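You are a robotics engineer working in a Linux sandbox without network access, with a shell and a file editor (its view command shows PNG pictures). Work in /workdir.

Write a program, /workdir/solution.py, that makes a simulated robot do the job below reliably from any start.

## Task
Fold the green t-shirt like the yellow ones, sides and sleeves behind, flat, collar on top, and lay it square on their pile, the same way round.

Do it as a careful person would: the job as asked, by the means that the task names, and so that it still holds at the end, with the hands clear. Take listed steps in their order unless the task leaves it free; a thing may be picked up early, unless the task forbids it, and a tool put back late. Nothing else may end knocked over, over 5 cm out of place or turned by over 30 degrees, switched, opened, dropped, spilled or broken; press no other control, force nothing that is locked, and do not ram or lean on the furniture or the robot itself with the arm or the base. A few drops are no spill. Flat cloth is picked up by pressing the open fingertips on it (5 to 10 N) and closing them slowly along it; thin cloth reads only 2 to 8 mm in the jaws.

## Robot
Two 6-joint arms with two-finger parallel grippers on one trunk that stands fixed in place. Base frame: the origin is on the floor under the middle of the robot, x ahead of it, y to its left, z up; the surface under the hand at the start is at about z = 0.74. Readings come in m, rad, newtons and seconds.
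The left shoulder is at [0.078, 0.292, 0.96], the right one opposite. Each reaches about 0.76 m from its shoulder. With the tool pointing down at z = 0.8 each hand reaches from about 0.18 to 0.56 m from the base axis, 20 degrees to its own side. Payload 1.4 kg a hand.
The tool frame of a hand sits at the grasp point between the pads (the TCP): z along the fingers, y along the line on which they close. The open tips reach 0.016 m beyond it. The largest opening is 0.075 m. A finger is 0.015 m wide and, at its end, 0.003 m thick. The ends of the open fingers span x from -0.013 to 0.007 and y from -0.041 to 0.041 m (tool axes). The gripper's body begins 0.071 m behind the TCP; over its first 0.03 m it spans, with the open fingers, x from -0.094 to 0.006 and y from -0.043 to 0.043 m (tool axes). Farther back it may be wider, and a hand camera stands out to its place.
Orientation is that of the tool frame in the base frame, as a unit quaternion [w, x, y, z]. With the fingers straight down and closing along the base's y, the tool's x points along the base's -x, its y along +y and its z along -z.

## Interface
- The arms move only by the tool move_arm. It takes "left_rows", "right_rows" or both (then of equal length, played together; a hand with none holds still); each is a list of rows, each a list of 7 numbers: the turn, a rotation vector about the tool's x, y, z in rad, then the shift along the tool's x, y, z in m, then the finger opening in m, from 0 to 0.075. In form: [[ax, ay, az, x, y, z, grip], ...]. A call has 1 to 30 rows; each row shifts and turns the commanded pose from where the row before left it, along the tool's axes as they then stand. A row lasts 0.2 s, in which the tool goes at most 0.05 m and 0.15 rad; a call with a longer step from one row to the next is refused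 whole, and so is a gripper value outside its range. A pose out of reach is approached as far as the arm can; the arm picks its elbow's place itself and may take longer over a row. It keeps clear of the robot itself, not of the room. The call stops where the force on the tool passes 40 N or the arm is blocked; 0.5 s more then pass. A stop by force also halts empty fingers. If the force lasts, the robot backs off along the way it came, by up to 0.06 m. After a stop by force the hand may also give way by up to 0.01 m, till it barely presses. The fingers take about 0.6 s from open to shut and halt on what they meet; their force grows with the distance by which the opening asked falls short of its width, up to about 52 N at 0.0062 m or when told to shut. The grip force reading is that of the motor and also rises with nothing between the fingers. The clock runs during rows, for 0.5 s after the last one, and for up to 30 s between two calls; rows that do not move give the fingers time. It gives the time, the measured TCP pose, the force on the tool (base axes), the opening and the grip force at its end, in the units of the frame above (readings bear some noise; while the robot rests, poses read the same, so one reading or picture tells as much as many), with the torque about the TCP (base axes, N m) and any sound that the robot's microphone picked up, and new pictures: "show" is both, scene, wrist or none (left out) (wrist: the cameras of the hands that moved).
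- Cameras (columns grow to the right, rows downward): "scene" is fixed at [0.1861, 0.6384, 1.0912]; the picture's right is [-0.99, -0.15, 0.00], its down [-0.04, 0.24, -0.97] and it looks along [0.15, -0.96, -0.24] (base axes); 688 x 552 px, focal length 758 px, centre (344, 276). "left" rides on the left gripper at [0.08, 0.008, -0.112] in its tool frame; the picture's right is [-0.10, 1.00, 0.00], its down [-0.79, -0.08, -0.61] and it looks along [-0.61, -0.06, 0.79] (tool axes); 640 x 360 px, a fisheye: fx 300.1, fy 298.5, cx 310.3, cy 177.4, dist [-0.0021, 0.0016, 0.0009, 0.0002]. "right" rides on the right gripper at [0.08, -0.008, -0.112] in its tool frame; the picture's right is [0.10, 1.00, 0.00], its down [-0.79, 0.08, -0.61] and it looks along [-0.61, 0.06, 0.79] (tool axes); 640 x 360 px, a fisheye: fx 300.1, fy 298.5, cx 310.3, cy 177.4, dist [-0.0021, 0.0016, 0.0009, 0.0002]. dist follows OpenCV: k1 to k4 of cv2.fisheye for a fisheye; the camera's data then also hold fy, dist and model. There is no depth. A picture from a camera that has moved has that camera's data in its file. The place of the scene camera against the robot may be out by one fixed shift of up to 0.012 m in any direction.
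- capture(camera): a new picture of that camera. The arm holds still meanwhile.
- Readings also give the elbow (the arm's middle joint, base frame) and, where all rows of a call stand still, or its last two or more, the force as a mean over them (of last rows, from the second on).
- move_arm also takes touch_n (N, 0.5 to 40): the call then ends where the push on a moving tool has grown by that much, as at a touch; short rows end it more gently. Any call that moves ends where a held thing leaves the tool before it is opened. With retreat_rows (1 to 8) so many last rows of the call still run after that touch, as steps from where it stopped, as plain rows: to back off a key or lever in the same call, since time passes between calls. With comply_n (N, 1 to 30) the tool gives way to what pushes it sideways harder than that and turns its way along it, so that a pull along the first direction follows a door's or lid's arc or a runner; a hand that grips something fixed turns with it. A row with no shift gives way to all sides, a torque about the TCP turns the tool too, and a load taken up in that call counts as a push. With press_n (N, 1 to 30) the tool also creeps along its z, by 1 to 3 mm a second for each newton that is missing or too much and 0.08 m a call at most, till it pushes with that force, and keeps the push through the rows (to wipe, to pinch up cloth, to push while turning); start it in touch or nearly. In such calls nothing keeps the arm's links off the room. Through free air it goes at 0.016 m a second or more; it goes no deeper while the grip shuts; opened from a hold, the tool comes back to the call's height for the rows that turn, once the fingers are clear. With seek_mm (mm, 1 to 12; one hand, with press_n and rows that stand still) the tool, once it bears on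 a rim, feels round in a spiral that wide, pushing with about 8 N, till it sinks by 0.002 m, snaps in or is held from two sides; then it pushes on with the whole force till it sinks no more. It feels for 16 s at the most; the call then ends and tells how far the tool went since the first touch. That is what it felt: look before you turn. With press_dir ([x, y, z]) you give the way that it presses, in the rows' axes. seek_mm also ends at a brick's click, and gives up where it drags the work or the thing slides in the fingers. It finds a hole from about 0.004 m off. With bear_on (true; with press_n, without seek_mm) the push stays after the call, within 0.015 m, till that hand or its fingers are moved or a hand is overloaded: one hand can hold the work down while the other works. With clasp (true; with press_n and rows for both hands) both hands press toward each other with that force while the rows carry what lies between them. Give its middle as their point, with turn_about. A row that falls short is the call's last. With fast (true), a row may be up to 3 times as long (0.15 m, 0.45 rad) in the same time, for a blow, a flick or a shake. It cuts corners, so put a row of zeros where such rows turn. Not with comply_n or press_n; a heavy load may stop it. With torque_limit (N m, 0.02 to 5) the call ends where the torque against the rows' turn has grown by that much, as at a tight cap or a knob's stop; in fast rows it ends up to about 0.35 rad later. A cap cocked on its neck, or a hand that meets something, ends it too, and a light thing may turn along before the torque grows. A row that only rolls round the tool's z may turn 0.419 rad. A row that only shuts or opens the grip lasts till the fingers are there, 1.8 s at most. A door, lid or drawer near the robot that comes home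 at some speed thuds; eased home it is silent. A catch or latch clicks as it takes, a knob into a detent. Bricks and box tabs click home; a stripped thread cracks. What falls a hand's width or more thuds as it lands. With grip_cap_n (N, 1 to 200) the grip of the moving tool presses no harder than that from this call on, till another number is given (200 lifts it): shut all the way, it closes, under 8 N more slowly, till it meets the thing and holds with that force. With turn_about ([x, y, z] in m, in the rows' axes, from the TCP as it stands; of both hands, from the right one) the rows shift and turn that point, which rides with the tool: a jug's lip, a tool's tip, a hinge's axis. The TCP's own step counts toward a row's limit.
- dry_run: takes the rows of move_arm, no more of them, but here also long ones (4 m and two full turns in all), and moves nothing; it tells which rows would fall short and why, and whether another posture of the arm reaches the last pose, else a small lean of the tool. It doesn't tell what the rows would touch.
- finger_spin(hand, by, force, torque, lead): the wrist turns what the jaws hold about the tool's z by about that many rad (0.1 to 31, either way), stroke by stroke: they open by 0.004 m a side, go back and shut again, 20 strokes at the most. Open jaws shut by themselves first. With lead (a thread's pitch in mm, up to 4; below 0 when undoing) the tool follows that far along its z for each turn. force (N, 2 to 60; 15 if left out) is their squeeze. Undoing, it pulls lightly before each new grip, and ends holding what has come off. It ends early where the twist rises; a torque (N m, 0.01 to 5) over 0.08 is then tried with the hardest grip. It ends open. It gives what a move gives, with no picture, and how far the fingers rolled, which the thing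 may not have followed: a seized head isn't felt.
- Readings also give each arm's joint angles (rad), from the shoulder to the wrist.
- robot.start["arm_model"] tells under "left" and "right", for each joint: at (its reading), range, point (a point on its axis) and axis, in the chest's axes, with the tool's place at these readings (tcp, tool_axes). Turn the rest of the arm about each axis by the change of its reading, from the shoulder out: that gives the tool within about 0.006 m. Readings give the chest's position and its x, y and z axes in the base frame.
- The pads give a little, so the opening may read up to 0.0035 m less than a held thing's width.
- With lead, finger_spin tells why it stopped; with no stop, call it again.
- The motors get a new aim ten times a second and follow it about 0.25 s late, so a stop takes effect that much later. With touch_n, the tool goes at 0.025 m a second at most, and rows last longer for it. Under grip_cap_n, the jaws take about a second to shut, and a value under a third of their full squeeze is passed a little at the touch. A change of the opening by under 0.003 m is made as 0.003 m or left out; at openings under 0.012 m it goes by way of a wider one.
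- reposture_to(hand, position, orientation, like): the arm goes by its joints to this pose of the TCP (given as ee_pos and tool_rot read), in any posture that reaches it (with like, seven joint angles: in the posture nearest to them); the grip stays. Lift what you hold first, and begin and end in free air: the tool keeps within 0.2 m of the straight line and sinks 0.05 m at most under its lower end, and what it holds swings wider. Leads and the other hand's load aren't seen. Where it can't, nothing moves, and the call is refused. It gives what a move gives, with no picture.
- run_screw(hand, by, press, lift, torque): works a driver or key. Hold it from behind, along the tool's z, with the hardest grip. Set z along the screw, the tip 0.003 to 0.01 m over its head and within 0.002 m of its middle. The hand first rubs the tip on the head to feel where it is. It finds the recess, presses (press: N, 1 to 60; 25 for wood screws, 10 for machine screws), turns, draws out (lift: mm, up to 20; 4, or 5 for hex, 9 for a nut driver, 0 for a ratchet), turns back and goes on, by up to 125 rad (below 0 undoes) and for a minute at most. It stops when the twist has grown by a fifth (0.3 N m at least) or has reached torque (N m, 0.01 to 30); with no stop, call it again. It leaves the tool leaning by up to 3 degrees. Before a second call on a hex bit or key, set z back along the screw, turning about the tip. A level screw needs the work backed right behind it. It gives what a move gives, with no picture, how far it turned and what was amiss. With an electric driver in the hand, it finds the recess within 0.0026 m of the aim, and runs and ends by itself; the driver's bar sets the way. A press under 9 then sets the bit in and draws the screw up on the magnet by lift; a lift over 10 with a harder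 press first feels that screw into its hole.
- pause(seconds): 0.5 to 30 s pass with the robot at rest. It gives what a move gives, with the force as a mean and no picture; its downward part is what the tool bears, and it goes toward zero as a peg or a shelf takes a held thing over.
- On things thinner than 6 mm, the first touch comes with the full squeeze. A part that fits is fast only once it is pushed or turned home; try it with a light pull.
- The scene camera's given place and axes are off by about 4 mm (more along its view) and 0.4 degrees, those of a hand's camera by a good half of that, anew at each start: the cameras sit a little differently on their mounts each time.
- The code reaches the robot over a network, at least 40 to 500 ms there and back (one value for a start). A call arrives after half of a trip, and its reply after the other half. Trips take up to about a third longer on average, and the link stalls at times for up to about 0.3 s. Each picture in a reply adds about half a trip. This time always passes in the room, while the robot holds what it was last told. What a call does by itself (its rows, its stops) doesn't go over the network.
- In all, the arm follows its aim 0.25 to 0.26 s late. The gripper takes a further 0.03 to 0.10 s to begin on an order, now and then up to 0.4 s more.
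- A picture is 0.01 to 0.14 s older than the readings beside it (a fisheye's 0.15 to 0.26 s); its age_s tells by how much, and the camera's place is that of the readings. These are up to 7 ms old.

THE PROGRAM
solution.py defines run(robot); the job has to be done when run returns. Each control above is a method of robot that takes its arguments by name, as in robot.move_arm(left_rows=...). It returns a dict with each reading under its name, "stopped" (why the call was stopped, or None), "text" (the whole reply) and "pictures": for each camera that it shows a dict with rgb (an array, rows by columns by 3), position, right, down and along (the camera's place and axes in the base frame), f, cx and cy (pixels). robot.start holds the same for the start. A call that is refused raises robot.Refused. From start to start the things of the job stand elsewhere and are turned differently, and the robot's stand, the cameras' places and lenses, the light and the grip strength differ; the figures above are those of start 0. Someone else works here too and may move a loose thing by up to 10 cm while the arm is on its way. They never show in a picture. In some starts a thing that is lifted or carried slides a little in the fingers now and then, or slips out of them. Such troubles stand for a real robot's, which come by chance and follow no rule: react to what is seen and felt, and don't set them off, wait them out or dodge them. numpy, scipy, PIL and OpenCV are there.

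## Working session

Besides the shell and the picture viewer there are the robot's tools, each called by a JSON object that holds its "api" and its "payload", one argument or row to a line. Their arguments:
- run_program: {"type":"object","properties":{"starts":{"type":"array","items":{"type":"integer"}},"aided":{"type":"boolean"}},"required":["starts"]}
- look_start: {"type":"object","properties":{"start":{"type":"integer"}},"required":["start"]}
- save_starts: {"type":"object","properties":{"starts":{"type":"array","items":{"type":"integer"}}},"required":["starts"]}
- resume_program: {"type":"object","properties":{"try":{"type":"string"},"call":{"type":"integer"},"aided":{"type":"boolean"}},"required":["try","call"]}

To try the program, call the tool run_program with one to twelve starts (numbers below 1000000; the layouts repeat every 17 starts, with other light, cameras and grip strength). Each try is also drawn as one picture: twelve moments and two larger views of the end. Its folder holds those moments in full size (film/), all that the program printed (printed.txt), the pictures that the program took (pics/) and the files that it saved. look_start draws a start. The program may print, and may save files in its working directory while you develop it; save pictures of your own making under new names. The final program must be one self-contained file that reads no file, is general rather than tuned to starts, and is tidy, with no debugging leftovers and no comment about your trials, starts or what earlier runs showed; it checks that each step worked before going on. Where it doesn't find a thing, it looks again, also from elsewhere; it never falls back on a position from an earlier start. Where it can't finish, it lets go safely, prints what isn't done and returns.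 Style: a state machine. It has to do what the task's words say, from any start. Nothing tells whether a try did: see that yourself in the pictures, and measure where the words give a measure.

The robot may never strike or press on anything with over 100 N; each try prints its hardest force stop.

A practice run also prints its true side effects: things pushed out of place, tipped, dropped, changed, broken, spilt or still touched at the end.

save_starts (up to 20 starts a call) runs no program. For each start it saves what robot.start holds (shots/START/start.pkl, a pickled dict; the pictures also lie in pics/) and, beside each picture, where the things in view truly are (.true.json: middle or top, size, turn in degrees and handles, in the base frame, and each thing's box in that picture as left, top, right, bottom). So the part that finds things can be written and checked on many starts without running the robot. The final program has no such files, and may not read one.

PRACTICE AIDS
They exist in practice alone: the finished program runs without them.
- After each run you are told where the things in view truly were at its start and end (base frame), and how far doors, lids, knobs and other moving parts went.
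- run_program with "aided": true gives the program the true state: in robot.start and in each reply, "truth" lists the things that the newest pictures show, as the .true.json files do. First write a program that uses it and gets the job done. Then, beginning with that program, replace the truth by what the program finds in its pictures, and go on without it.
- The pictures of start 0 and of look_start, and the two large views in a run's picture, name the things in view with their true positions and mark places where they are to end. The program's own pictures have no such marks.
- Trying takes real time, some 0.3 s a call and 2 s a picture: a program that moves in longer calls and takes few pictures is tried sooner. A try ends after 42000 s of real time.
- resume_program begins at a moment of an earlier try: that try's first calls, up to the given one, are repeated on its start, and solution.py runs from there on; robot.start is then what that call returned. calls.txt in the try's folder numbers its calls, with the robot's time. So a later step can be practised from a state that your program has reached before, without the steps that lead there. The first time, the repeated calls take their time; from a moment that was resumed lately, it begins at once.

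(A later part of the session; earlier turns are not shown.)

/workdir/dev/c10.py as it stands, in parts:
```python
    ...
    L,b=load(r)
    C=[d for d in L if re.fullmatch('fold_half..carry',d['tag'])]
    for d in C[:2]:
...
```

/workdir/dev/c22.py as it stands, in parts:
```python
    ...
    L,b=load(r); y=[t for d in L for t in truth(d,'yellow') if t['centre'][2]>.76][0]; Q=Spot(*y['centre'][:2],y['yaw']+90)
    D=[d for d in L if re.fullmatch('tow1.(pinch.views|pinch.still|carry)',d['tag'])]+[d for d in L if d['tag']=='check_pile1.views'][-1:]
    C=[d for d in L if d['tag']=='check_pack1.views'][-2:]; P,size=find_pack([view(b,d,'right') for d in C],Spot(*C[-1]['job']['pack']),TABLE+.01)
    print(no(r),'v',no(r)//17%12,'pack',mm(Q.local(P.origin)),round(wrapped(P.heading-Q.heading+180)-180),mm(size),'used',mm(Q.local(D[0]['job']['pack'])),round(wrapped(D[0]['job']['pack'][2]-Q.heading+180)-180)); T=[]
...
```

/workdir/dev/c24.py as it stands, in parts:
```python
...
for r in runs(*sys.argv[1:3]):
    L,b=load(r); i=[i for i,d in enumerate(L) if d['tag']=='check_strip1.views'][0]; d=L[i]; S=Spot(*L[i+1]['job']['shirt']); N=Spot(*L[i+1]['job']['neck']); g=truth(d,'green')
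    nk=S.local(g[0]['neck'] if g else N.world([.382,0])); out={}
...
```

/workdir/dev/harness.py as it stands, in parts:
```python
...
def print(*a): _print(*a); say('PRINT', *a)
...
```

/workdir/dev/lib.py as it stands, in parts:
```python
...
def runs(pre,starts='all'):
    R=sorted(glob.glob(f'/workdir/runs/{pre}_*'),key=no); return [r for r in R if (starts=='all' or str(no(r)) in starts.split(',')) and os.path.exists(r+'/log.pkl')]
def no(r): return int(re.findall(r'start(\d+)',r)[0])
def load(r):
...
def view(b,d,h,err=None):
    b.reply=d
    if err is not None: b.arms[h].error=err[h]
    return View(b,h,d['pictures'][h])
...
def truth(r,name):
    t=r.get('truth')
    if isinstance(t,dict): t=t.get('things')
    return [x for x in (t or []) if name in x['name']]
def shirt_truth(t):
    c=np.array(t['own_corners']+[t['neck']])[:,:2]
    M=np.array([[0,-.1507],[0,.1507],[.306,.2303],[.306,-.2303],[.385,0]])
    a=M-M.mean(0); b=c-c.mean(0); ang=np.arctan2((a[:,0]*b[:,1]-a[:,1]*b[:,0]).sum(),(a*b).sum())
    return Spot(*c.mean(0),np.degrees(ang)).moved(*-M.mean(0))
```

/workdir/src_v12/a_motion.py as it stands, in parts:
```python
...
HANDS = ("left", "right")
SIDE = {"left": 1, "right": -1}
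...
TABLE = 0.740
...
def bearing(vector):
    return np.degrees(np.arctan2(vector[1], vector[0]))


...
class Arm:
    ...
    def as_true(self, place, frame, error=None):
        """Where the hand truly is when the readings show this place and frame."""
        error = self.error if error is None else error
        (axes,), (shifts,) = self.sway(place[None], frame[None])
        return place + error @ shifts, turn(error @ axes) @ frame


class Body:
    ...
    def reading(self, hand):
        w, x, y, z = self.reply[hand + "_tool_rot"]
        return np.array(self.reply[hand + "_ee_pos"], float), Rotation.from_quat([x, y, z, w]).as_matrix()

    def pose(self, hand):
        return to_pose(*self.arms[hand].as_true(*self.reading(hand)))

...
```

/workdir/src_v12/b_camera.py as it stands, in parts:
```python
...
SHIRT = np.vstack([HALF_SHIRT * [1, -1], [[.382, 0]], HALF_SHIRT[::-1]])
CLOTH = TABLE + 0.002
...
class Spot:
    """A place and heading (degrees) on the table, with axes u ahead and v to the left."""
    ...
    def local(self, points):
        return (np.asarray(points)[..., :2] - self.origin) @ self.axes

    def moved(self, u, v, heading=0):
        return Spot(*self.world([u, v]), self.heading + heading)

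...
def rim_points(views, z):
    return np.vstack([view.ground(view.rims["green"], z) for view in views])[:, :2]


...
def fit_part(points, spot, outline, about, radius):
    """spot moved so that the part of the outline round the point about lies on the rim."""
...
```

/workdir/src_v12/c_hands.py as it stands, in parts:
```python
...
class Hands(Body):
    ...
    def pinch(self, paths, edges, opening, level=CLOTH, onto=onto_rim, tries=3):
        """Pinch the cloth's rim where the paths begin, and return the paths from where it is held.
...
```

View /workdir/dev/v.png

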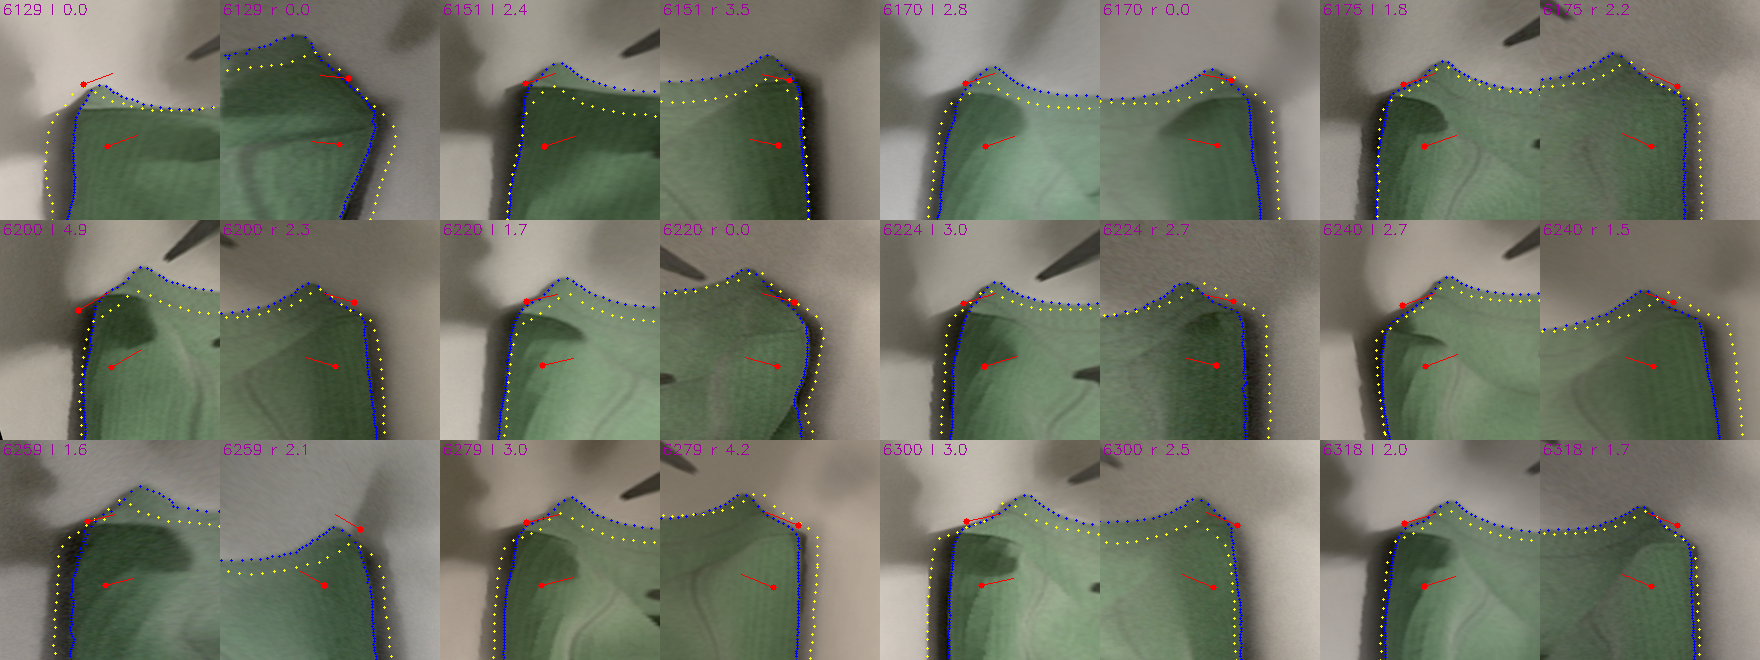

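```bash
cd /workdir/dev; export OMP_NUM_THREADS=1; cat > c30.py <<'E'
from lib import *
rows=[]
for pre in sys.argv[1:]:
  for r in runs(pre):
    L,b=load(r)
    for i,d in enumerate(L):
        if re.fullmatch('fold_half..pinch.still',d['tag']) and L[i-1]['tag'].endswith('press'):
            k0=max(j for j in range(i) if L[j]['tag'].endswith('pinch.views')); V=L[k0]; g=truth(V,'green')[0]; S=Spot(*g['neck'][:2],V['job']['neck'][2]).moved(-.385,0)
            for h in HANDS:
                if h not in V['pictures']: continue
                k=SIDE[h]; b.reply=L[i-1]; p=b.pose(h); pl,fr=b.arms[h].as_true(*b.reading(h)); w=L[i-1][h+'_gripper_width']
                c=pl+np.array([[.007,w/2,.016],[.007,-w/2,.016]])@fr.T; c=c[np.argsort(-c[:,0])]; q=S.local(c)*[1,k]*1000
                v=view(b,V,h); P=S.local(rim_points([v],CLOTH))*[1,k]*1000; m=(abs(P[:,0]-q[1,0])<6)&(P[:,1]>40); side=np.median(P[m,1])-q[1,1] if m.any() else 99
                m=(abs(P[:,1]-q[0,1]+3)<3)&(P[:,0]>q[0,0]-25); gap=q[0,0]-P[m,0].max() if m.any() else 99
                b.reply=d; p2=b.pose(h); g2=truth(d,'green'); drag=(S.local(g2[0]['neck'])[0]-.385)*1000 if g2 else 0
                rows.append((h[0],p[5],f"{no(r)} {d['tag'][9]} {h[0]} w {d[h+'_gripper_width']*1000:3.1f} {'MISS' if d[h+'_gripper_width']<.0007 else '    '} lean {p[5]:2.0f} head {k*(p[3]-S.heading):3.0f} tilt {k*p[4]:4.1f} op {w*1000:.0f} zc {1000*(c[0,2]-TABLE):4.1f} dz {1000*(p2[2]-p[2]):4.1f} out {q[0].round()} in {q[1].round()} side {side:3.0f} gap {gap:3.0f} F {L[i-1][h+'_wrist_force'][2]:.0f} drag {drag:.0f} dt {d['time']-L[i-1]['time']:.1f}"))
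for r in sorted(rows): print(r[2])
E
python c30.py 016 017 018
```

```text
5109 1 l w 2.8      lean 23 head -76 tilt -0.2 op 32 zc  0.7 dz -0.4 out [368.  70.] in [337.  62.] side  -6 gap  99 F 9 drag 1 dt 1.8
5238 1 l w 1.9      lean 24 head -77 tilt  0.0 op 32 zc -1.0 dz -0.3 out [377.  83.] in [345.  76.] side  -2 gap  99 F 12 drag 11 dt 1.4
4172 1 l w 1.8      lean 25 head -73 tilt  0.3 op 32 zc  2.1 dz  0.3 out [385.  87.] in [355.  77.] side   8 gap   7 F 14 drag 10 dt 2.2
4191 1 l w 2.8      lean 27 head -65 tilt -0.3 op 34 zc  2.6 dz -0.3 out [364.  77.] in [333.  63.] side   5 gap  99 F 8 drag 8 dt 1.7
5217 1 l w 2.5      lean 28 head -74 tilt -0.0 op 32 zc  0.6 dz  0.5 out [388.  80.] in [358.  71.] side   8 gap   7 F 8 drag 7 dt 1.1
4158 1 l w 2.5      lean 29 head -62 tilt -0.0 op 30 zc  2.7 dz -0.8 out [387.  85.] in [360.  71.] side  11 gap   5 F 7 drag 11 dt 1.5
4145 1 l w 2.9      lean 29 head -63 tilt -0.2 op 34 zc  0.8 dz -0.3 out [365.  93.] in [334.  77.] side   7 gap  99 F 7 drag 11 dt 2.5
6240 1 l w 2.7      lean 30 head -75 tilt -0.3 op 33 zc  1.9 dz  0.3 out [389.  70.] in [357.  61.] side  20 gap   2 F 8 drag 12 dt 1.4
6200 1 l w 4.9      lean 30 head -66 tilt  0.1 op 33 zc  1.0 dz  0.2 out [383.  80.] in [353.  66.] side  12 gap  14 F 8 drag 10 dt 6.1
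4265 1 l w 1.6      lean 31 head -59 tilt -0.3 op 30 zc  0.6 dz  0.2 out [388.  84.] in [362.  69.] side  25 gap   4 F 8 drag 13 dt 5.7
4245 1 l w 2.7      lean 31 head -64 tilt  1.3 op 33 zc  2.7 dz  0.2 out [388.  80.] in [358.  66.] side  17 gap   2 F 8 drag 11 dt 1.8
5131 1 l w 1.7      lean 32 head -74 tilt -0.1 op 32 zc -2.0 dz -1.4 out [371.  81.] in [341.  72.] side  -1 gap  99 F 10 drag 4 dt 1.1
6175 1 l w 1.8      lean 33 head -71 tilt -0.3 op 33 zc -0.0 dz  0.4 out [390.  72.] in [359.  62.] side  22 gap   0 F 11 drag 12 dt 1.2
6279 1 l w 3.0      lean 33 head -75 tilt -0.4 op 33 zc  0.2 dz  0.5 out [389.  75.] in [357.  66.] side  16 gap  -0 F 7 drag 9 dt 5.8
4113 1 l w 2.4      lean 33 head -55 tilt  0.1 op 30 zc  1.8 dz  0.1 out [385.  84.] in [361.  67.] side  14 gap   8 F 6 drag 11 dt 1.2
4083 1 l w 1.9      lean 33 head -65 tilt -0.2 op 34 zc  0.8 dz  0.3 out [388.  77.] in [358.  63.] side  23 gap   4 F 8 drag 15 dt 1.1
4205 1 l w 1.8      lean 33 head -60 tilt  0.4 op 30 zc  0.7 dz  0.1 out [395.  76.] in [369.  61.] side  21 gap   8 F 6 drag 14 dt 1.8
5258 1 l w 0.0 MISS lean 34 head -73 tilt  0.1 op 33 zc  1.7 dz  0.4 out [390.  76.] in [359.  67.] side  14 gap   5 F 9 drag 13 dt 2.0
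5258 1 l w 2.1      lean 34 head -73 tilt -0.2 op 40 zc  1.7 dz  0.3 out [383.  79.] in [345.  67.] side  18 gap   1 F 10 drag 7 dt 1.9
5172 1 l w 4.1      lean 34 head -70 tilt  0.5 op 32 zc  1.5 dz -0.3 out [382.  76.] in [352.  65.] side  12 gap  -2 F 8 drag 10 dt 6.2
4125 1 l w 2.7      lean 34 head -72 tilt  0.1 op 32 zc  1.5 dz  0.2 out [385.  76.] in [354.  65.] side  17 gap  -6 F 8 drag 11 dt 6.4
6220 3 l w 3.7      lean 34 head -77 tilt -1.3 op 43 zc  0.9 dz  1.1 out [386.  62.] in [344.  53.] side  21 gap  -0 F 8 drag 8 dt 2.1
6224 1 l w 3.0      lean 34 head -76 tilt  0.0 op 33 zc  0.2 dz  0.3 out [392.  65.] in [360.  57.] side  15 gap   1 F 8 drag 10 dt 1.3
6300 1 l w 3.0      lean 35 head -72 tilt  0.2 op 33 zc -0.1 dz -0.2 out [383.  83.] in [352.  73.] side  14 gap   0 F 7 drag 8 dt 1.1
4268 1 l w 4.3      lean 35 head -72 tilt -0.5 op 32 zc  1.2 dz  0.6 out [382.  75.] in [351.  65.] side  15 gap  -1 F 8 drag 8 dt 5.6
6318 1 l w 2.0      lean 35 head -71 tilt -0.2 op 33 zc  1.0 dz  0.2 out [390.  75.] in [359.  64.] side  16 gap   1 F 7 drag 15 dt 1.3
6220 2 l w 3.2      lean 36 head -75 tilt -0.1 op 38 zc  1.7 dz  0.4 out [394.  68.] in [358.  58.] side  11 gap   3 F 8 drag 12 dt 1.6
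6151 1 l w 2.4      lean 37 head -72 tilt -0.3 op 33 zc  0.0 dz -0.2 out [393.  69.] in [362.  59.] side  10 gap   0 F 6 drag 8 dt 5.7
5158 1 l w 1.6      lean 37 head -69 tilt  0.2 op 32 zc  2.5 dz  0.2 out [388.  78.] in [358.  66.] side  26 gap   5 F 8 drag 9 dt 1.8
6220 1 l w 1.7      lean 37 head -76 tilt -0.5 op 33 zc  1.4 dz  0.2 out [397.  64.] in [365.  56.] side  16 gap  -0 F 8 drag 15 dt 1.6
5197 1 l w 1.9      lean 38 head -69 tilt  0.1 op 32 zc  1.9 dz  0.1 out [387.  82.] in [357.  70.] side  22 gap   4 F 7 drag 14 dt 5.9
4232 1 l w 2.7      lean 38 head -70 tilt  0.2 op 32 zc  2.8 dz  0.8 out [386.  68.] in [356.  57.] side  10 gap   3 F 8 drag 4 dt 5.8
5219 1 l w 3.8      lean 39 head -70 tilt  0.6 op 32 zc  4.2 dz -0.1 out [377.  74.] in [347.  64.] side  12 gap  -3 F 8 drag 9 dt 5.9
6170 1 l w 2.8      lean 39 head -74 tilt -0.5 op 33 zc  0.3 dz  0.3 out [394.  62.] in [363.  53.] side  19 gap   0 F 7 drag 13 dt 1.4
6129 2 l w 3.0      lean 39 head -75 tilt  0.5 op 38 zc  0.3 dz  0.0 out [381.  69.] in [344.  60.] side  13 gap   9 F 6 drag 6 dt 1.6
6129 1 l w 0.0 MISS lean 40 head -70 tilt  0.2 op 33 zc -0.5 dz -0.4 out [391.  62.] in [360.  51.] side  16 gap   2 F 6 drag 15 dt 1.5
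5300 1 l w 3.3      lean 42 head -67 tilt  0.2 op 32 zc  4.8 dz  0.4 out [383.  76.] in [354.  64.] side  16 gap  -2 F 8 drag 12 dt 1.3
5150 1 l w 4.8      lean 42 head -66 tilt  0.8 op 32 zc  1.3 dz  0.1 out [383.  78.] in [355.  65.] side  15 gap   3 F 7 drag 7 dt 5.9
5278 1 l w 2.1      lean 42 head -65 tilt  0.7 op 32 zc  3.7 dz -0.3 out [374.  80.] in [346.  66.] side   7 gap  99 F 7 drag 14 dt 1.4
6170 2 l w 4.2      lean 42 head -76 tilt  0.2 op 38 zc  0.9 dz  0.3 out [377.  51.] in [341.  42.] side  22 gap   1 F 8 drag 10 dt 6.0
6259 1 l w 1.6      lean 46 head -76 tilt  0.7 op 33 zc  2.0 dz  0.6 out [387.  60.] in [355.  53.] side  14 gap  -1 F 6 drag 15 dt 1.3
5150 1 r w 4.4      lean 24 head -76 tilt -0.3 op 32 zc  1.0 dz  0.3 out [374.  77.] in [343.  69.] side  -5 gap  99 F 11 drag 7 dt 5.9
4145 1 r w 1.5      lean 24 head -64 tilt  1.0 op 34 zc  1.0 dz -1.0 out [365.  79.] in [335.  64.] side  12 gap  -8 F 8 drag 11 dt 2.5
4113 1 r w 1.8      lean 29 head -65 tilt  0.2 op 31 zc  1.9 dz  0.0 out [385.  73.] in [357.  60.] side  28 gap   3 F 8 drag 11 dt 1.2
6279 1 r w 4.2      lean 30 head -70 tilt -0.6 op 33 zc  0.6 dz  0.4 out [380.  75.] in [348.  64.] side  11 gap   1 F 13 drag 9 dt 5.8
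4245 1 r w 1.9      lean 30 head -63 tilt -0.3 op 34 zc  3.2 dz -0.9 out [359.  83.] in [329.  67.] side   6 gap  -8 F 9 drag 11 dt 1.8
5131 1 r w 2.1      lean 30 head -76 tilt -0.5 op 48 zc -2.6 dz  0.2 out [344.  82.] in [298.  71.] side  11 gap  16 F 11 drag 2 dt 1.8
5131 1 r w 0.0 MISS lean 30 head -76 tilt  0.1 op 32 zc -4.8 dz -0.2 out [372.  75.] in [341.  67.] side  -4 gap  99 F 8 drag 4 dt 1.1
5131 1 r w 0.0 MISS lean 30 head -76 tilt -0.6 op 40 zc -3.1 dz  0.0 out [357.  75.] in [318.  65.] side   1 gap  99 F 10 drag 6 dt 5.6
4205 1 r w 0.0 MISS lean 31 head -57 tilt  0.1 op 30 zc  2.0 dz -0.1 out [384.  79.] in [359.  62.] side  21 gap   3 F 7 drag 14 dt 1.8
4205 1 r w 3.2      lean 31 head -57 tilt -0.7 op 38 zc  1.4 dz  0.4 out [377.  81.] in [346.  60.] side  22 gap  -2 F 8 drag 8 dt 5.8
5300 1 r w 2.3      lean 31 head -72 tilt -0.5 op 32 zc  0.8 dz  0.6 out [387.  82.] in [356.  72.] side   6 gap   5 F 10 drag 12 dt 1.3
4232 1 r w 4.3      lean 31 head -73 tilt -1.8 op 32 zc -0.2 dz -0.1 out [372.  85.] in [341.  76.] side   5 gap   2 F 7 drag 4 dt 5.8
4265 1 r w 3.5      lean 32 head -61 tilt  0.2 op 30 zc  1.5 dz  0.3 out [382.  71.] in [355.  56.] side   8 gap  -2 F 9 drag 13 dt 5.7
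4191 1 r w 2.0      lean 32 head -64 tilt  1.8 op 34 zc  2.2 dz -0.7 out [370.  84.] in [339.  69.] side  23 gap  -2 F 8 drag 8 dt 1.7
6300 1 r w 2.5      lean 33 head -73 tilt -0.1 op 33 zc  1.3 dz  0.2 out [393.  63.] in [361.  53.] side  11 gap  -1 F 7 drag 8 dt 1.1
5197 1 r w 4.2      lean 33 head -71 tilt -0.4 op 32 zc  2.1 dz  0.2 out [377.  76.] in [347.  66.] side   8 gap  -5 F 7 drag 14 dt 5.9
5278 1 r w 1.3      lean 34 head -71 tilt -1.0 op 40 zc  2.3 dz  0.4 out [349.  79.] in [311.  66.] side   8 gap  23 F 8 drag 5 dt 5.6
6220 1 r w 0.0 MISS lean 34 head -75 tilt -0.4 op 33 zc  2.3 dz -0.0 out [385.  74.] in [353.  66.] side  13 gap   1 F 8 drag 15 dt 1.6
5278 1 r w 0.0 MISS lean 34 head -71 tilt  0.1 op 32 zc  2.9 dz -0.1 out [374.  73.] in [343.  62.] side   2 gap  99 F 9 drag 14 dt 1.4
5217 1 r w 2.7      lean 35 head -72 tilt -0.1 op 32 zc  1.6 dz  0.4 out [390.  79.] in [359.  68.] side  14 gap   5 F 8 drag 7 dt 1.1
5158 1 r w 3.2      lean 35 head -70 tilt  0.0 op 32 zc  3.4 dz -0.5 out [380.  83.] in [349.  72.] side   8 gap  -3 F 7 drag 9 dt 1.8
4158 1 r w 2.5      lean 35 head -61 tilt  0.5 op 30 zc  1.0 dz  0.3 out [385.  74.] in [359.  59.] side  16 gap  -1 F 9 drag 11 dt 1.5
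6175 1 r w 2.2      lean 36 head -67 tilt  0.1 op 33 zc  3.0 dz  0.3 out [387.  78.] in [357.  65.] side  15 gap   1 F 8 drag 12 dt 1.2
6220 2 r w 0.0 MISS lean 36 head -75 tilt -0.3 op 38 zc  2.8 dz  0.1 out [384.  76.] in [348.  66.] side  15 gap   3 F 8 drag 12 dt 1.6
4083 1 r w 2.6      lean 37 head -62 tilt  0.1 op 34 zc  4.4 dz  0.1 out [386.  81.] in [356.  65.] side  16 gap   7 F 6 drag 15 dt 1.1
4125 1 r w 2.1      lean 37 head -69 tilt -0.2 op 32 zc  0.9 dz  0.1 out [374.  79.] in [344.  67.] side  -2 gap  99 F 8 drag 11 dt 6.4
5219 1 r w 1.6      lean 38 head -70 tilt -0.5 op 40 zc  1.5 dz  0.1 out [362.  75.] in [324.  62.] side   4 gap  99 F 9 drag 6 dt 5.8
5219 1 r w 0.0 MISS lean 38 head -70 tilt  0.1 op 32 zc -0.6 dz -0.5 out [378.  80.] in [348.  69.] side  -1 gap  99 F 6 drag 9 dt 5.9
6318 1 r w 1.7      lean 38 head -69 tilt  0.1 op 34 zc  2.3 dz  0.3 out [392.  69.] in [361.  57.] side  19 gap   2 F 8 drag 15 dt 1.3
6200 1 r w 2.3      lean 39 head -68 tilt  0.4 op 33 zc  2.1 dz -0.1 out [383.  70.] in [352.  58.] side  14 gap   2 F 7 drag 10 dt 6.1
5258 1 r w 2.3      lean 39 head -70 tilt -0.0 op 32 zc  3.5 dz -0.3 out [371.  76.] in [341.  66.] side   8 gap   2 F 8 drag 13 dt 2.0
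4172 1 r w 2.6      lean 39 head -69 tilt  0.6 op 32 zc  1.6 dz  0.4 out [377.  75.] in [347.  63.] side  14 gap  -6 F 8 drag 10 dt 2.2
6224 1 r w 2.7      lean 40 head -71 tilt -0.2 op 33 zc  2.2 dz  0.2 out [387.  73.] in [356.  63.] side  12 gap   2 F 8 drag 10 dt 1.3
5238 1 r w 0.0 MISS lean 40 head -67 tilt  0.0 op 32 zc  4.0 dz -0.4 out [373.  77.] in [343.  64.] side  -2 gap  99 F 6 drag 11 dt 1.4
5238 1 r w 1.9      lean 41 head -67 tilt -0.3 op 40 zc  3.5 dz  0.6 out [348.  83.] in [311.  68.] side   9 gap  99 F 7 drag 1 dt 1.3
4268 1 r w 3.5      lean 41 head -68 tilt -0.3 op 32 zc  3.9 dz  0.8 out [377.  73.] in [347.  61.] side   4 gap  99 F 5 drag 8 dt 5.6
6129 2 r w 1.5      lean 42 head -74 tilt -0.1 op 38 zc  3.0 dz  0.1 out [378.  61.] in [341.  50.] side  20 gap   5 F 8 drag 6 dt 1.6
5172 1 r w 1.7      lean 42 head -67 tilt  0.5 op 32 zc  3.8 dz -0.0 out [391.  74.] in [361.  62.] side  17 gap   4 F 7 drag 10 dt 6.2
6220 3 r w 1.5      lean 42 head -72 tilt -0.4 op 43 zc  3.1 dz -0.1 out [382.  75.] in [341.  62.] side  20 gap   3 F 8 drag 8 dt 2.1
5109 1 r w 0.0 MISS lean 43 head -66 tilt  0.5 op 32 zc  1.1 dz -2.1 out [378.  85.] in [349.  72.] side  -4 gap  99 F 6 drag 1 dt 1.8
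5109 1 r w 1.8      lean 43 head -66 tilt -0.4 op 48 zc  2.4 dz  0.0 out [343.  95.] in [299.  76.] side   7 gap  99 F 8 drag 4 dt 1.7
5109 1 r w 0.0 MISS lean 43 head -66 tilt  0.1 op 40 zc  2.3 dz -0.1 out [361.  87.] in [324.  70.] side  -1 gap  99 F 8 drag 13 dt 1.7
6170 1 r w 0.0 MISS lean 44 head -76 tilt  0.8 op 33 zc  1.7 dz  0.3 out [397.  47.] in [365.  39.] side  16 gap  -1 F 7 drag 13 dt 1.4
6259 1 r w 2.1      lean 44 head -56 tilt  0.9 op 33 zc  3.7 dz -0.1 out [405.  55.] in [378.  36.] side  22 gap   5 F 8 drag 15 dt 1.3
6151 1 r w 3.5      lean 45 head -82 tilt -0.8 op 33 zc -1.4 dz  0.4 out [391.  55.] in [358.  51.] side  10 gap  -6 F 9 drag 8 dt 5.7
6240 1 r w 1.5      lean 45 head -68 tilt  0.1 op 33 zc  2.6 dz  0.0 out [390.  59.] in [359.  46.] side  25 gap   2 F 7 drag 12 dt 1.4
6129 1 r w 0.0 MISS lean 45 head -81 tilt  0.2 op 33 zc  3.4 dz -0.1 out [375.  57.] in [342.  52.] side  14 gap  -1 F 7 drag 15 dt 1.5
6170 2 r w 1.7      lean 45 head -73 tilt  0.0 op 38 zc  2.2 dz -0.3 out [395.  54.] in [359.  43.] side  17 gap  -1 F 7 drag 10 dt 6.0
```

```bash
cd /workdir/dev; export OMP_NUM_THREADS=1; cat > c31.py <<'E'
from lib import *
mm=lambda a:str((np.asarray(a)*1000).round().astype(int).tolist()).replace(' ','')
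for pre in sys.argv[1:]:
  for r in runs(pre):
    L,b=load(r); I=[i for i,d in enumerate(L) if re.fullmatch('fold_half..carry',d['tag'])]
    if not I: continue
    i=I[-1]; k0=max(j for j in range(i) if L[j]['tag'].endswith('pinch.views')); V=L[k0]
    if len(V['pictures'])<2: continue
    g=truth(V,'green')[0]; S0=Spot(*V['job']['shirt']); c=np.array(g['corners'])[:,:2]; c=c[np.argsort(S0.local(c)[:,0])]
    hem,sh=c[:2].mean(0),c[2:].mean(0); S=Spot(*hem,bearing(sh-hem)); hm=lambda g:S.local(np.mean(g['own_corners'][:2],0)); nk=lambda g:S.local(g['neck'])
    h0,n0=hm(g),nk(g)*[0,1]
    def hands(d): b.reply=d; l,r=S.local(b.pose('left')),S.local(b.pose('right')); return f"{mm((l+r)/2):9s} span {mm(l-r):9s}"
    s=f"{no(r)} est {mm(S.local(S0.origin)):8s}"
    for d in (L[i-1],L[i]): g=truth(d,'green')[0]; s+=f" | H {hands(d)} hem {mm(hm(g)-h0):8s} top {mm(nk(g)-n0):9s}"
    D=[d for d in L[i:] if d['tag']=='check_pack1.views']
    if D:
        g=truth(D[-1],'green')[0]; c=S.local(np.array(g['corners'])); c=c[np.argsort(c[:,0])]; f=c[2:][np.argsort(c[2:,1])]
        s+=f" | hem {mm(hm(g)-h0):8s} top {mm(nk(g)-n0):8s} fold {mm(f.mean(0)):9s} a{bearing(f[1]-f[0])-90:3.0f} OFF {mm(nk(g)-n0-hm(g)+h0):9s} z {mm(g['top_z']-TABLE)}"
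    for t in ('check_pile1.views','check_pile2.views'):
        D=[d for d in L[i:] if d['tag']==t]
        if D:
            g=truth(D[-1],'green')[0]; j=[id(x) for x in L].index(id(D[-1])); S=Spot(0,0,L[min(j+1,len(L)-1)]['job']['pack'][2]+180); s+=f" > {mm(nk(g)-n0-hm(g)+h0):9s}"
    print(s)
E
python c31.py 016 017 018
```

```text
4083 est [3,-3]   | H [64,1]    span [7,146]   hem [17,8]   top [73,-6]   | H [12,1]    span [9,146]   hem [1,10]   top [5,-3]    | hem [1,11]   top [-7,0]   fold [170,-24] a-10 OFF [-7,-12]  z 37 > [2,-9]    > [-4,-12] 
4113 est [-7,1]   | H [57,4]    span [-1,135]  hem [12,3]   top [65,-2]   | H [5,0]     span [1,134]   hem [2,3]    top [-7,-6]   | hem [2,3]    top [-16,-7] fold [162,1]   a  1 OFF [-18,-9]  z 47 > [-11,-7]  > [-20,27] 
4125 est [2,-4]   | H [61,-1]   span [18,141]  hem [17,-2]  top [75,16]   | H [8,1]     span [19,140]  hem [-2,-2]  top [11,22]   | hem [-2,-1]  top [-26,33] fold [159,1]   a -3 OFF [-24,34]  z 39 > [-21,24]  > [-11,27] 
4145 est [-16,24] | H [51,11]   span [5,155]   hem [15,0]   top [80,30]   | H [5,14]    span [4,152]   hem [2,0]    top [-6,29]   | hem [5,-3]   top [-30,25] fold [157,14]  a  6 OFF [-35,27]  z 54 > [-22,33]  > [-26,43] 
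4158 est [-7,2]   | H [59,1]    span [4,133]   hem [13,-8]  top [59,-3]   | H [9,2]     span [2,131]   hem [-8,-5]  top [-3,-2]   | hem [-8,-7]  top [-13,-7] fold [163,-8]  a  1 OFF [-5,1]    z 39 > [2,4]     > [0,16]   
4172 est [-3,7]   | H [59,9]    span [15,149]  hem [17,-1]  top [74,3]    | H [6,10]    span [13,147]  hem [5,-1]   top [19,4]    | hem [4,-1]   top [-29,13] fold [156,-29] a-11 OFF [-33,14]  z 43 > [-28,21]  > [-36,38] 
4191 est [-10,-6] | H [51,9]    span [-16,151] hem [11,9]   top [56,13]   | H [1,9]     span [-20,148] hem [-9,10]  top [-8,6]    | hem [-9,9]   top [-29,1]  fold [141,24]  a  9 OFF [-20,-8]  z 56 > [-22,-3]  > [-23,6]  
4232 est [1,2]    | H [65,-3]   span [0,142]   hem [15,2]   top [70,10]   | H [13,-4]   span [-5,140]  hem [4,0]    top [16,9]    | hem [3,0]    top [-17,15] fold [164,2]   a -3 OFF [-21,15]  z 38 > [-17,23]  > [-24,27] 
4245 est [-4,15]  | H [62,1]    span [26,147]  hem [15,4]   top [80,19]   | H [10,1]    span [25,145]  hem [1,5]    top [19,21]   | hem [0,6]    top [-13,29] fold [161,-10] a-11 OFF [-13,22]  z 39 > [34,14]   > [29,18]  
4265 est [-4,1]   | H [62,4]    span [12,140]  hem [10,7]   top [65,9]    | H [7,6]     span [13,137]  hem [-10,7]  top [-7,16]   | hem [-10,7]  top [-20,20] fold [160,-9]  a -8 OFF [-10,13]  z 39 > [2,19]    > [-11,39] 
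4268 est [0,3]    | H [59,6]    span [11,136]  hem [19,1]   top [58,12]   | H [7,9]     span [14,135]  hem [9,1]    top [-5,16]   | hem [10,1]   top [-14,21] fold [166,-4]  a -4 OFF [-24,20]  z 35 > [-24,26] 
5150 est [-2,-6]  | H [362,-3]  span [15,122]  hem [15,8]   top [387,-2]  | H [4,4]     span [1,134]   hem [6,9]    top [13,13]   | hem [6,9]    top [-29,20] fold [159,5]   a -1 OFF [-35,11]  z 35 > [-21,16]  > [-31,18] 
5158 est [-4,6]   | H [361,-10] span [12,125]  hem [19,-2]  top [385,-5]  | H [6,6]     span [11,144]  hem [5,-1]   top [1,11]    | hem [4,0]    top [-21,19] fold [167,-13] a -9 OFF [-25,19]  z 39 > [-16,23]  > [-16,28] 
5172 est [3,0]    | H [370,4]   span [-11,118] hem [15,-5]  top [390,4]   | H [18,-1]   span [-10,125] hem [8,-9]   top [23,-3]   | hem [8,-9]   top [-6,-10] fold [174,2]   a  4 OFF [-14,0]   z 39 > [3,9]     > [4,21]   
5197 est [-2,1]   | H [367,-3]  span [8,126]   hem [20,1]   top [395,0]   | H [12,7]    span [12,131]  hem [9,4]    top [-5,16]   | hem [8,4]    top [-14,22] fold [169,-13] a -9 OFF [-22,18]  z 37 > [-3,18]   > [-9,23]  
5217 est [1,8]    | H [372,2]   span [0,126]   hem [17,-1]  top [387,4]   | H [16,12]   span [3,136]   hem [11,-2]  top [10,12]   | hem [11,-2]  top [-13,12] fold [168,18]  a  5 OFF [-24,14]  z 38 > [-3,22]   > [-6,30]  
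5300 est [1,5]    | H [366,-1]  span [-6,126]  hem [15,-5]  top [391,0]   | H [14,9]    span [1,131]   hem [3,-10]  top [-2,11]   | hem [2,-10]  top [-15,11] fold [167,15]  a  6 OFF [-17,21]  z 38 > [-4,35]   > [-1,41]  
6129 est [-6,22]  | H [359,6]   span [9,98]    hem [15,2]   top [386,7]   | H [6,19]    span [1,129]   hem [-8,5]   top [16,19]   | hem [-8,4]   top [-18,18] fold [164,29]  a  3 OFF [-10,14]  z 53 > [2,19]    > [8,26]   
6151 est [-5,4]   | H [373,4]   span [4,97]    hem [13,2]   top [387,-2]  | H [12,1]    span [4,118]   hem [-2,-1]  top [22,-3]   | hem [-3,0]   top [-10,0]  fold [166,-4]  a -4 OFF [-7,0]    z 41 > [3,0]     > [10,-5]  
6170 est [-2,13]  | H [363,9]   span [-21,76]  hem [17,-9]  top [388,-2]  | H [14,14]   span [-7,96]   hem [1,-17]  top [20,6]    | hem [1,-18]  top [-20,3]  fold [162,38]  a 14 OFF [-21,21]  z 42 > [-3,35]   > [-1,32]  
6175 est [1,-3]   | H [371,1]   span [-3,115]  hem [15,-5]  top [392,1]   | H [15,0]    span [0,133]   hem [6,-7]   top [7,0]     | hem [4,-9]   top [-6,0]   fold [173,-9]  a -2 OFF [-10,10]  z 32 > [3,18]    > [12,19]  
6200 est [-3,3]   | H [368,4]   span [-2,116]  hem [17,-11] top [392,4]   | H [9,0]     span [10,128]  hem [7,-14]  top [17,4]    | hem [7,-14]  top [-21,10] fold [167,-1]  a -1 OFF [-27,24]  z 33 > [-8,25]   > [-4,27]  
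6220 est [2,3]    | H [361,11]  span [0,103]   hem [18,-1]  top [387,3]   | H [17,3]    span [-6,131]  hem [4,-3]   top [23,-1]   | hem [4,-3]   top [-20,-9] fold [160,26]  a  5 OFF [-23,-5]  z 55 > [-5,1]    > [-9,4]   
6224 est [0,14]   | H [372,2]   span [3,108]   hem [16,2]   top [392,3]   | H [15,14]   span [6,122]   hem [12,-1]  top [26,17]   | hem [12,-3]  top [-16,17] fold [174,16]  a  2 OFF [-29,20]  z 35 > [-12,27]  > [-15,25] 
6240 est [-3,4]   | H [366,1]   span [-1,99]   hem [19,-9]  top [388,6]   | H [18,11]   span [15,118]  hem [1,-9]   top [29,24]   | hem [1,-10]  top [-10,29] fold [172,-6]  a -4 OFF [-11,38]  z 40 > [-6,47]   > [-6,46]  
6259 est [0,1]    | H [381,-11] span [-17,88]  hem [17,-3]  top [396,-3]  | H [13,7]    span [-3,102]  hem [4,-2]   top [9,5]     | hem [4,-2]   top [1,9]    fold [177,-9]  a -4 OFF [-3,11]   z 36 > [8,19]    > [12,21]  
6279 est [-2,12]  | H [367,2]   span [10,116]  hem [15,4]   top [389,2]   | H [15,17]   span [13,129]  hem [-2,1]   top [26,20]   | hem [-2,1]   top [-15,24] fold [164,17]  a -1 OFF [-13,23]  z 35 > [0,31]    > [4,27]   
6300 est [-3,5]   | H [368,1]   span [-2,113]  hem [14,4]   top [386,5]   | H [11,8]    span [0,124]   hem [1,-1]   top [13,14]   | hem [0,-3]   top [-13,6]  fold [167,5]   a  2 OFF [-13,9]   z 35 > [-10,19]  > [-12,17] 
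6318 est [-2,4]   | H [370,3]   span [-2,111]  hem [15,-4]  top [391,3]   | H [16,10]   span [0,130]   hem [4,-4]   top [15,5]    | hem [2,-4]   top [0,8]    fold [173,7]   a -0 OFF [-2,13]   z 46 > [5,13]    > [9,16]   
```

```bash
cd /workdir/dev; export OMP_NUM_THREADS=1; python tags.py 3 330 018 6129,6220,6240,6175 'fold_side..carry#0/scene' 'check_shirt..views#-1/right' 'fold_side..carry#-1/scene'; for s in 6129 6220 6240; do grep -v "KNOW\|RES" ../runs/018_start$s/say.txt | awk '{print $2}' | cut -d. -f1 | uniq | tr '\n' ' '; echo; done
```

```text
(1758, 1320)
survey1 centre1 check_shirt1 fold_side1 check_shirt2 fold_side2 check_strip1 fold_half1 fold_half: let_go check_strip2 fold_half2 check_pack1 tow1 check_pile1 square1 check_pile2 Done: n=6 
survey1 centre1 check_shirt1 fold_side1 fold_side: let_go check_shirt2 fold_side2 check_shirt3 fold_side3 check_strip1 fold_half1 fold_half: let_go check_strip2 fold_half2 fold_half: let_go check_strip3 fold_half3 check_pack1 tow1 check_pile1 square1 check_pile2 Done: n=4 
survey1 centre1 check_shirt1 fold_side1 check_shirt2 fold_side2 check_strip1 fold_half1 check_pack1 tow1 check_pile1 square1 check_pile2 Done: n=5 
```

View /workdir/dev/v.png

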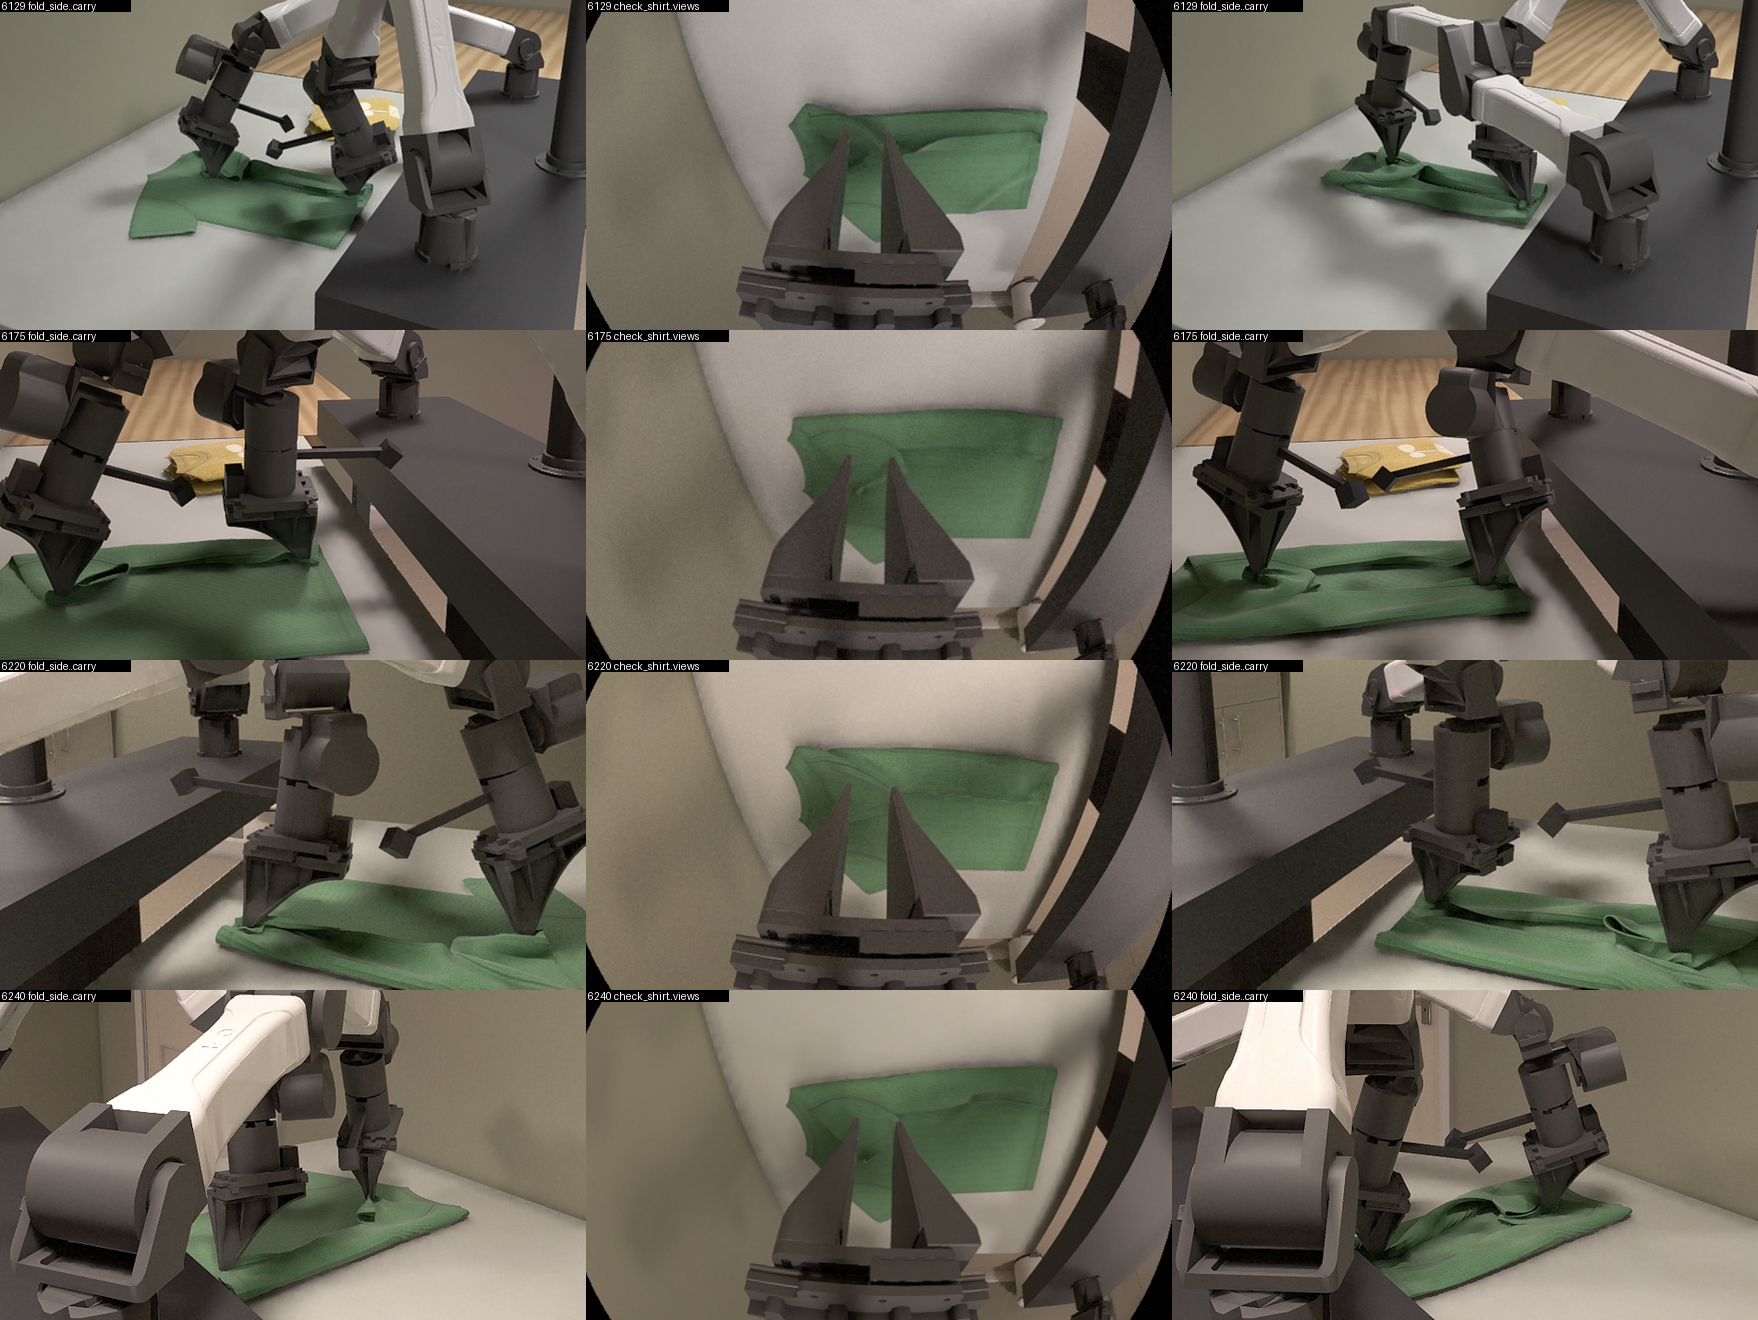

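```bash
cd /workdir/dev; export OMP_NUM_THREADS=1; cat > c32.py <<'E'
from lib import *
# centre line of the strip from own-side rims vs truth corners
mm=lambda a:str((np.asarray(a)*1000).round().astype(int).tolist()).replace(' ','')
E=[]
for pre in sys.argv[1:]:
  for r in runs(pre):
    L,b=load(r); I=[i for i,d in enumerate(L) if d['tag']=='check_strip1.views']
    if not I: continue
    i=I[0]; d=L[i]; S=Spot(*L[i+1]['job']['shirt']); g=truth(d,'green')
    if not g: continue
    c=S.local(np.array(g[0]['corners'])); c=c[np.argsort(c[:,0])]; out=[]
    V=[view(b,d,h) for h in HANDS]; old=fit_part(rim_points(V,CLOTH+.003),S,np.clip(SHIRT,[-1,-.085],[1,.085]),[.02,0],.13)
    for v in V:
        P=S.local(rim_points([v],TABLE+.007)); P=P[(P[:,1]*SIDE[v.hand]>.045)&(abs(P[:,1])<.14)]
        out.append([np.median(P[abs(P[:,0]-u)<w,1]) for u,w in((.03,.015),(.07,.05),(.31,.05))])
    m=np.mean(out,0); P=S.local(rim_points(V,CLOTH+.003)); hu=np.median(P[(abs(P)<[.03,.06]).all(1),0])
    E.append([S.local(old.origin)[1]-m[1],m[0]-c[:2,1].mean(),m[1]-c[:2,1].mean(),m[2]-c[2:,1].mean(),hu-c[:2,0].mean()])
    print(no(r),no(r)%17,'old',mm(S.local(old.origin)),'new',mm(m),mm(hu),'truth hem',mm(c[:2].mean(0)),'w',mm(np.ptp(c[:2,1])),mm(out[0][0]-out[1][0]),'sh',mm(c[2:,1].mean()),'err',mm(E[-1]))
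print(mm(np.mean(E,0)),mm(np.std(E,0)))
E
python c32.py 016 017 018; python tags.py 2 360 018 6220 'fold_side1.pinch.views/left' 'fold_side1.pinch.views/right'
```

```text
4083 3 old [-4,3] new [2,3,0] -4 truth hem [-3,3] w 162 167 sh 2 err [0,0,1,-1,-2]
4113 16 old [8,-1] new [2,-1,-2] 8 truth hem [7,-1] w 163 161 sh -7 err [0,3,1,6,2]
4125 11 old [-1,8] new [6,7,10] -1 truth hem [-2,4] w 145 146 sh 8 err [2,2,3,1,1]
4145 14 old [15,-18] new [-17,-18,-5] 14 truth hem [18,-23] w 156 150 sh 6 err [0,6,5,-11,-3]
4158 10 old [4,-1] new [-2,-2,-2] 5 truth hem [7,-2] w 166 170 sh -5 err [1,0,0,3,-2]
4172 7 old [1,2] new [-5,-4,-6] 0 truth hem [3,-7] w 157 158 sh -5 err [6,2,3,0,-2]
4191 9 old [8,4] new [8,7,1] 7 truth hem [10,5] w 147 148 sh 1 err [-3,2,1,0,-3]
4205 6 old [4,-23] new [-7,-6,1] 2 truth hem [1,-14] w 124 130 sh 3 err [-17,6,8,-2,1]
4232 16 old [1,-2] new [0,1,-2] 1 truth hem [-1,-2] w 153 153 sh 5 err [-3,2,2,-7,2]
4245 12 old [6,-13] new [-13,-14,-14] 6 truth hem [4,-15] w 155 156 sh -7 err [1,1,1,-7,2]
4265 15 old [2,3] new [3,5,2] 3 truth hem [4,-1] w 174 177 sh -5 err [-1,5,6,8,0]
4268 1 old [-2,3] new [-1,1,6] -2 truth hem [0,-3] w 161 162 sh 4 err [2,2,4,1,-2]
5109 9 old [4,-2] new [-2,-3,-9] 4 truth hem [7,-3] w 140 134 sh -8 err [1,1,0,-1,-3]
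5131 14 old [2,-3] new [-5,-7,-1] 2 truth hem [4,-7] w 150 149 sh 1 err [4,2,1,-2,-2]
5150 16 old [1,12] new [8,7,6] 1 truth hem [2,6] w 155 154 sh 3 err [5,2,1,3,-1]
5158 7 old [2,2] new [-4,-3,1] 2 truth hem [4,-6] w 156 161 sh -1 err [5,2,2,2,-2]
5172 4 old [3,-2] new [1,1,0] 4 truth hem [-3,0] w 150 156 sh -2 err [-3,1,1,2,7]
5197 12 old [1,3] new [-2,-1,1] 1 truth hem [2,-1] w 157 160 sh -1 err [4,-1,0,2,-1]
5217 15 old [2,3] new [-5,-3,-2] 1 truth hem [-1,-8] w 146 151 sh -3 err [7,4,5,1,2]
5219 0 old [0,1] new [-2,0,6] 0 truth hem [2,-5] w 145 146 sh 9 err [1,3,5,-3,-2]
5238 2 old [1,2] new [1,0,2] 1 truth hem [3,1] w 165 168 sh 1 err [2,-1,-1,0,-2]
5258 5 old [0,-1] new [0,-2,0] 0 truth hem [4,0] w 150 153 sh 0 err [1,0,-1,1,-4]
5278 8 old [2,0] new [-2,0,4] 1 truth hem [0,-7] w 151 155 sh 2 err [0,5,7,2,1]
5300 13 old [4,8] new [-4,-4,0] 5 truth hem [-1,-5] w 143 145 sh -1 err [12,1,1,1,6]
6129 9 old [3,-2] new [-16,-10,-2] 3 truth hem [9,-26] w 130 139 sh -6 err [8,10,16,3,-6]
6151 14 old [3,3] new [-2,-2,0] 4 truth hem [5,-4] w 145 143 sh -6 err [4,2,2,7,-2]
6170 16 old [2,4] new [0,2,3] 2 truth hem [1,-6] w 157 157 sh -1 err [3,6,8,4,0]
6175 4 old [1,1] new [2,-1,-1] 1 truth hem [-1,3] w 164 165 sh -4 err [2,-1,-4,4,2]
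6200 12 old [2,-1] new [-4,-2,3] 2 truth hem [3,-3] w 149 149 sh 5 err [1,-1,1,-2,-2]
6220 15 old [0,8] new [7,6,0] 1 truth hem [0,6] w 150 150 sh 0 err [2,1,0,1,0]
6224 2 old [0,-1] new [-9,-8,-2] 0 truth hem [0,-14] w 146 156 sh -3 err [6,6,7,1,0]
6240 1 old [4,5] new [-4,-6,0] 5 truth hem [3,-4] w 153 154 sh 7 err [11,0,-2,-7,2]
6259 3 old [1,1] new [-1,-1,10] 1 truth hem [1,-1] w 149 148 sh 21 err [2,1,1,-11,1]
6279 6 old [3,3] new [-8,-7,0] 2 truth hem [2,-12] w 146 149 sh -3 err [10,4,5,3,-1]
6300 10 old [3,3] new [0,0,4] 3 truth hem [3,-5] w 140 144 sh -5 err [3,5,4,9,0]
6318 11 old [3,4] new [-3,-1,1] 3 truth hem [2,-4] w 140 142 sh 0 err [5,1,3,0,1]
[2,2,3,0,0] [5,2,3,4,2]
(1280, 360)
```

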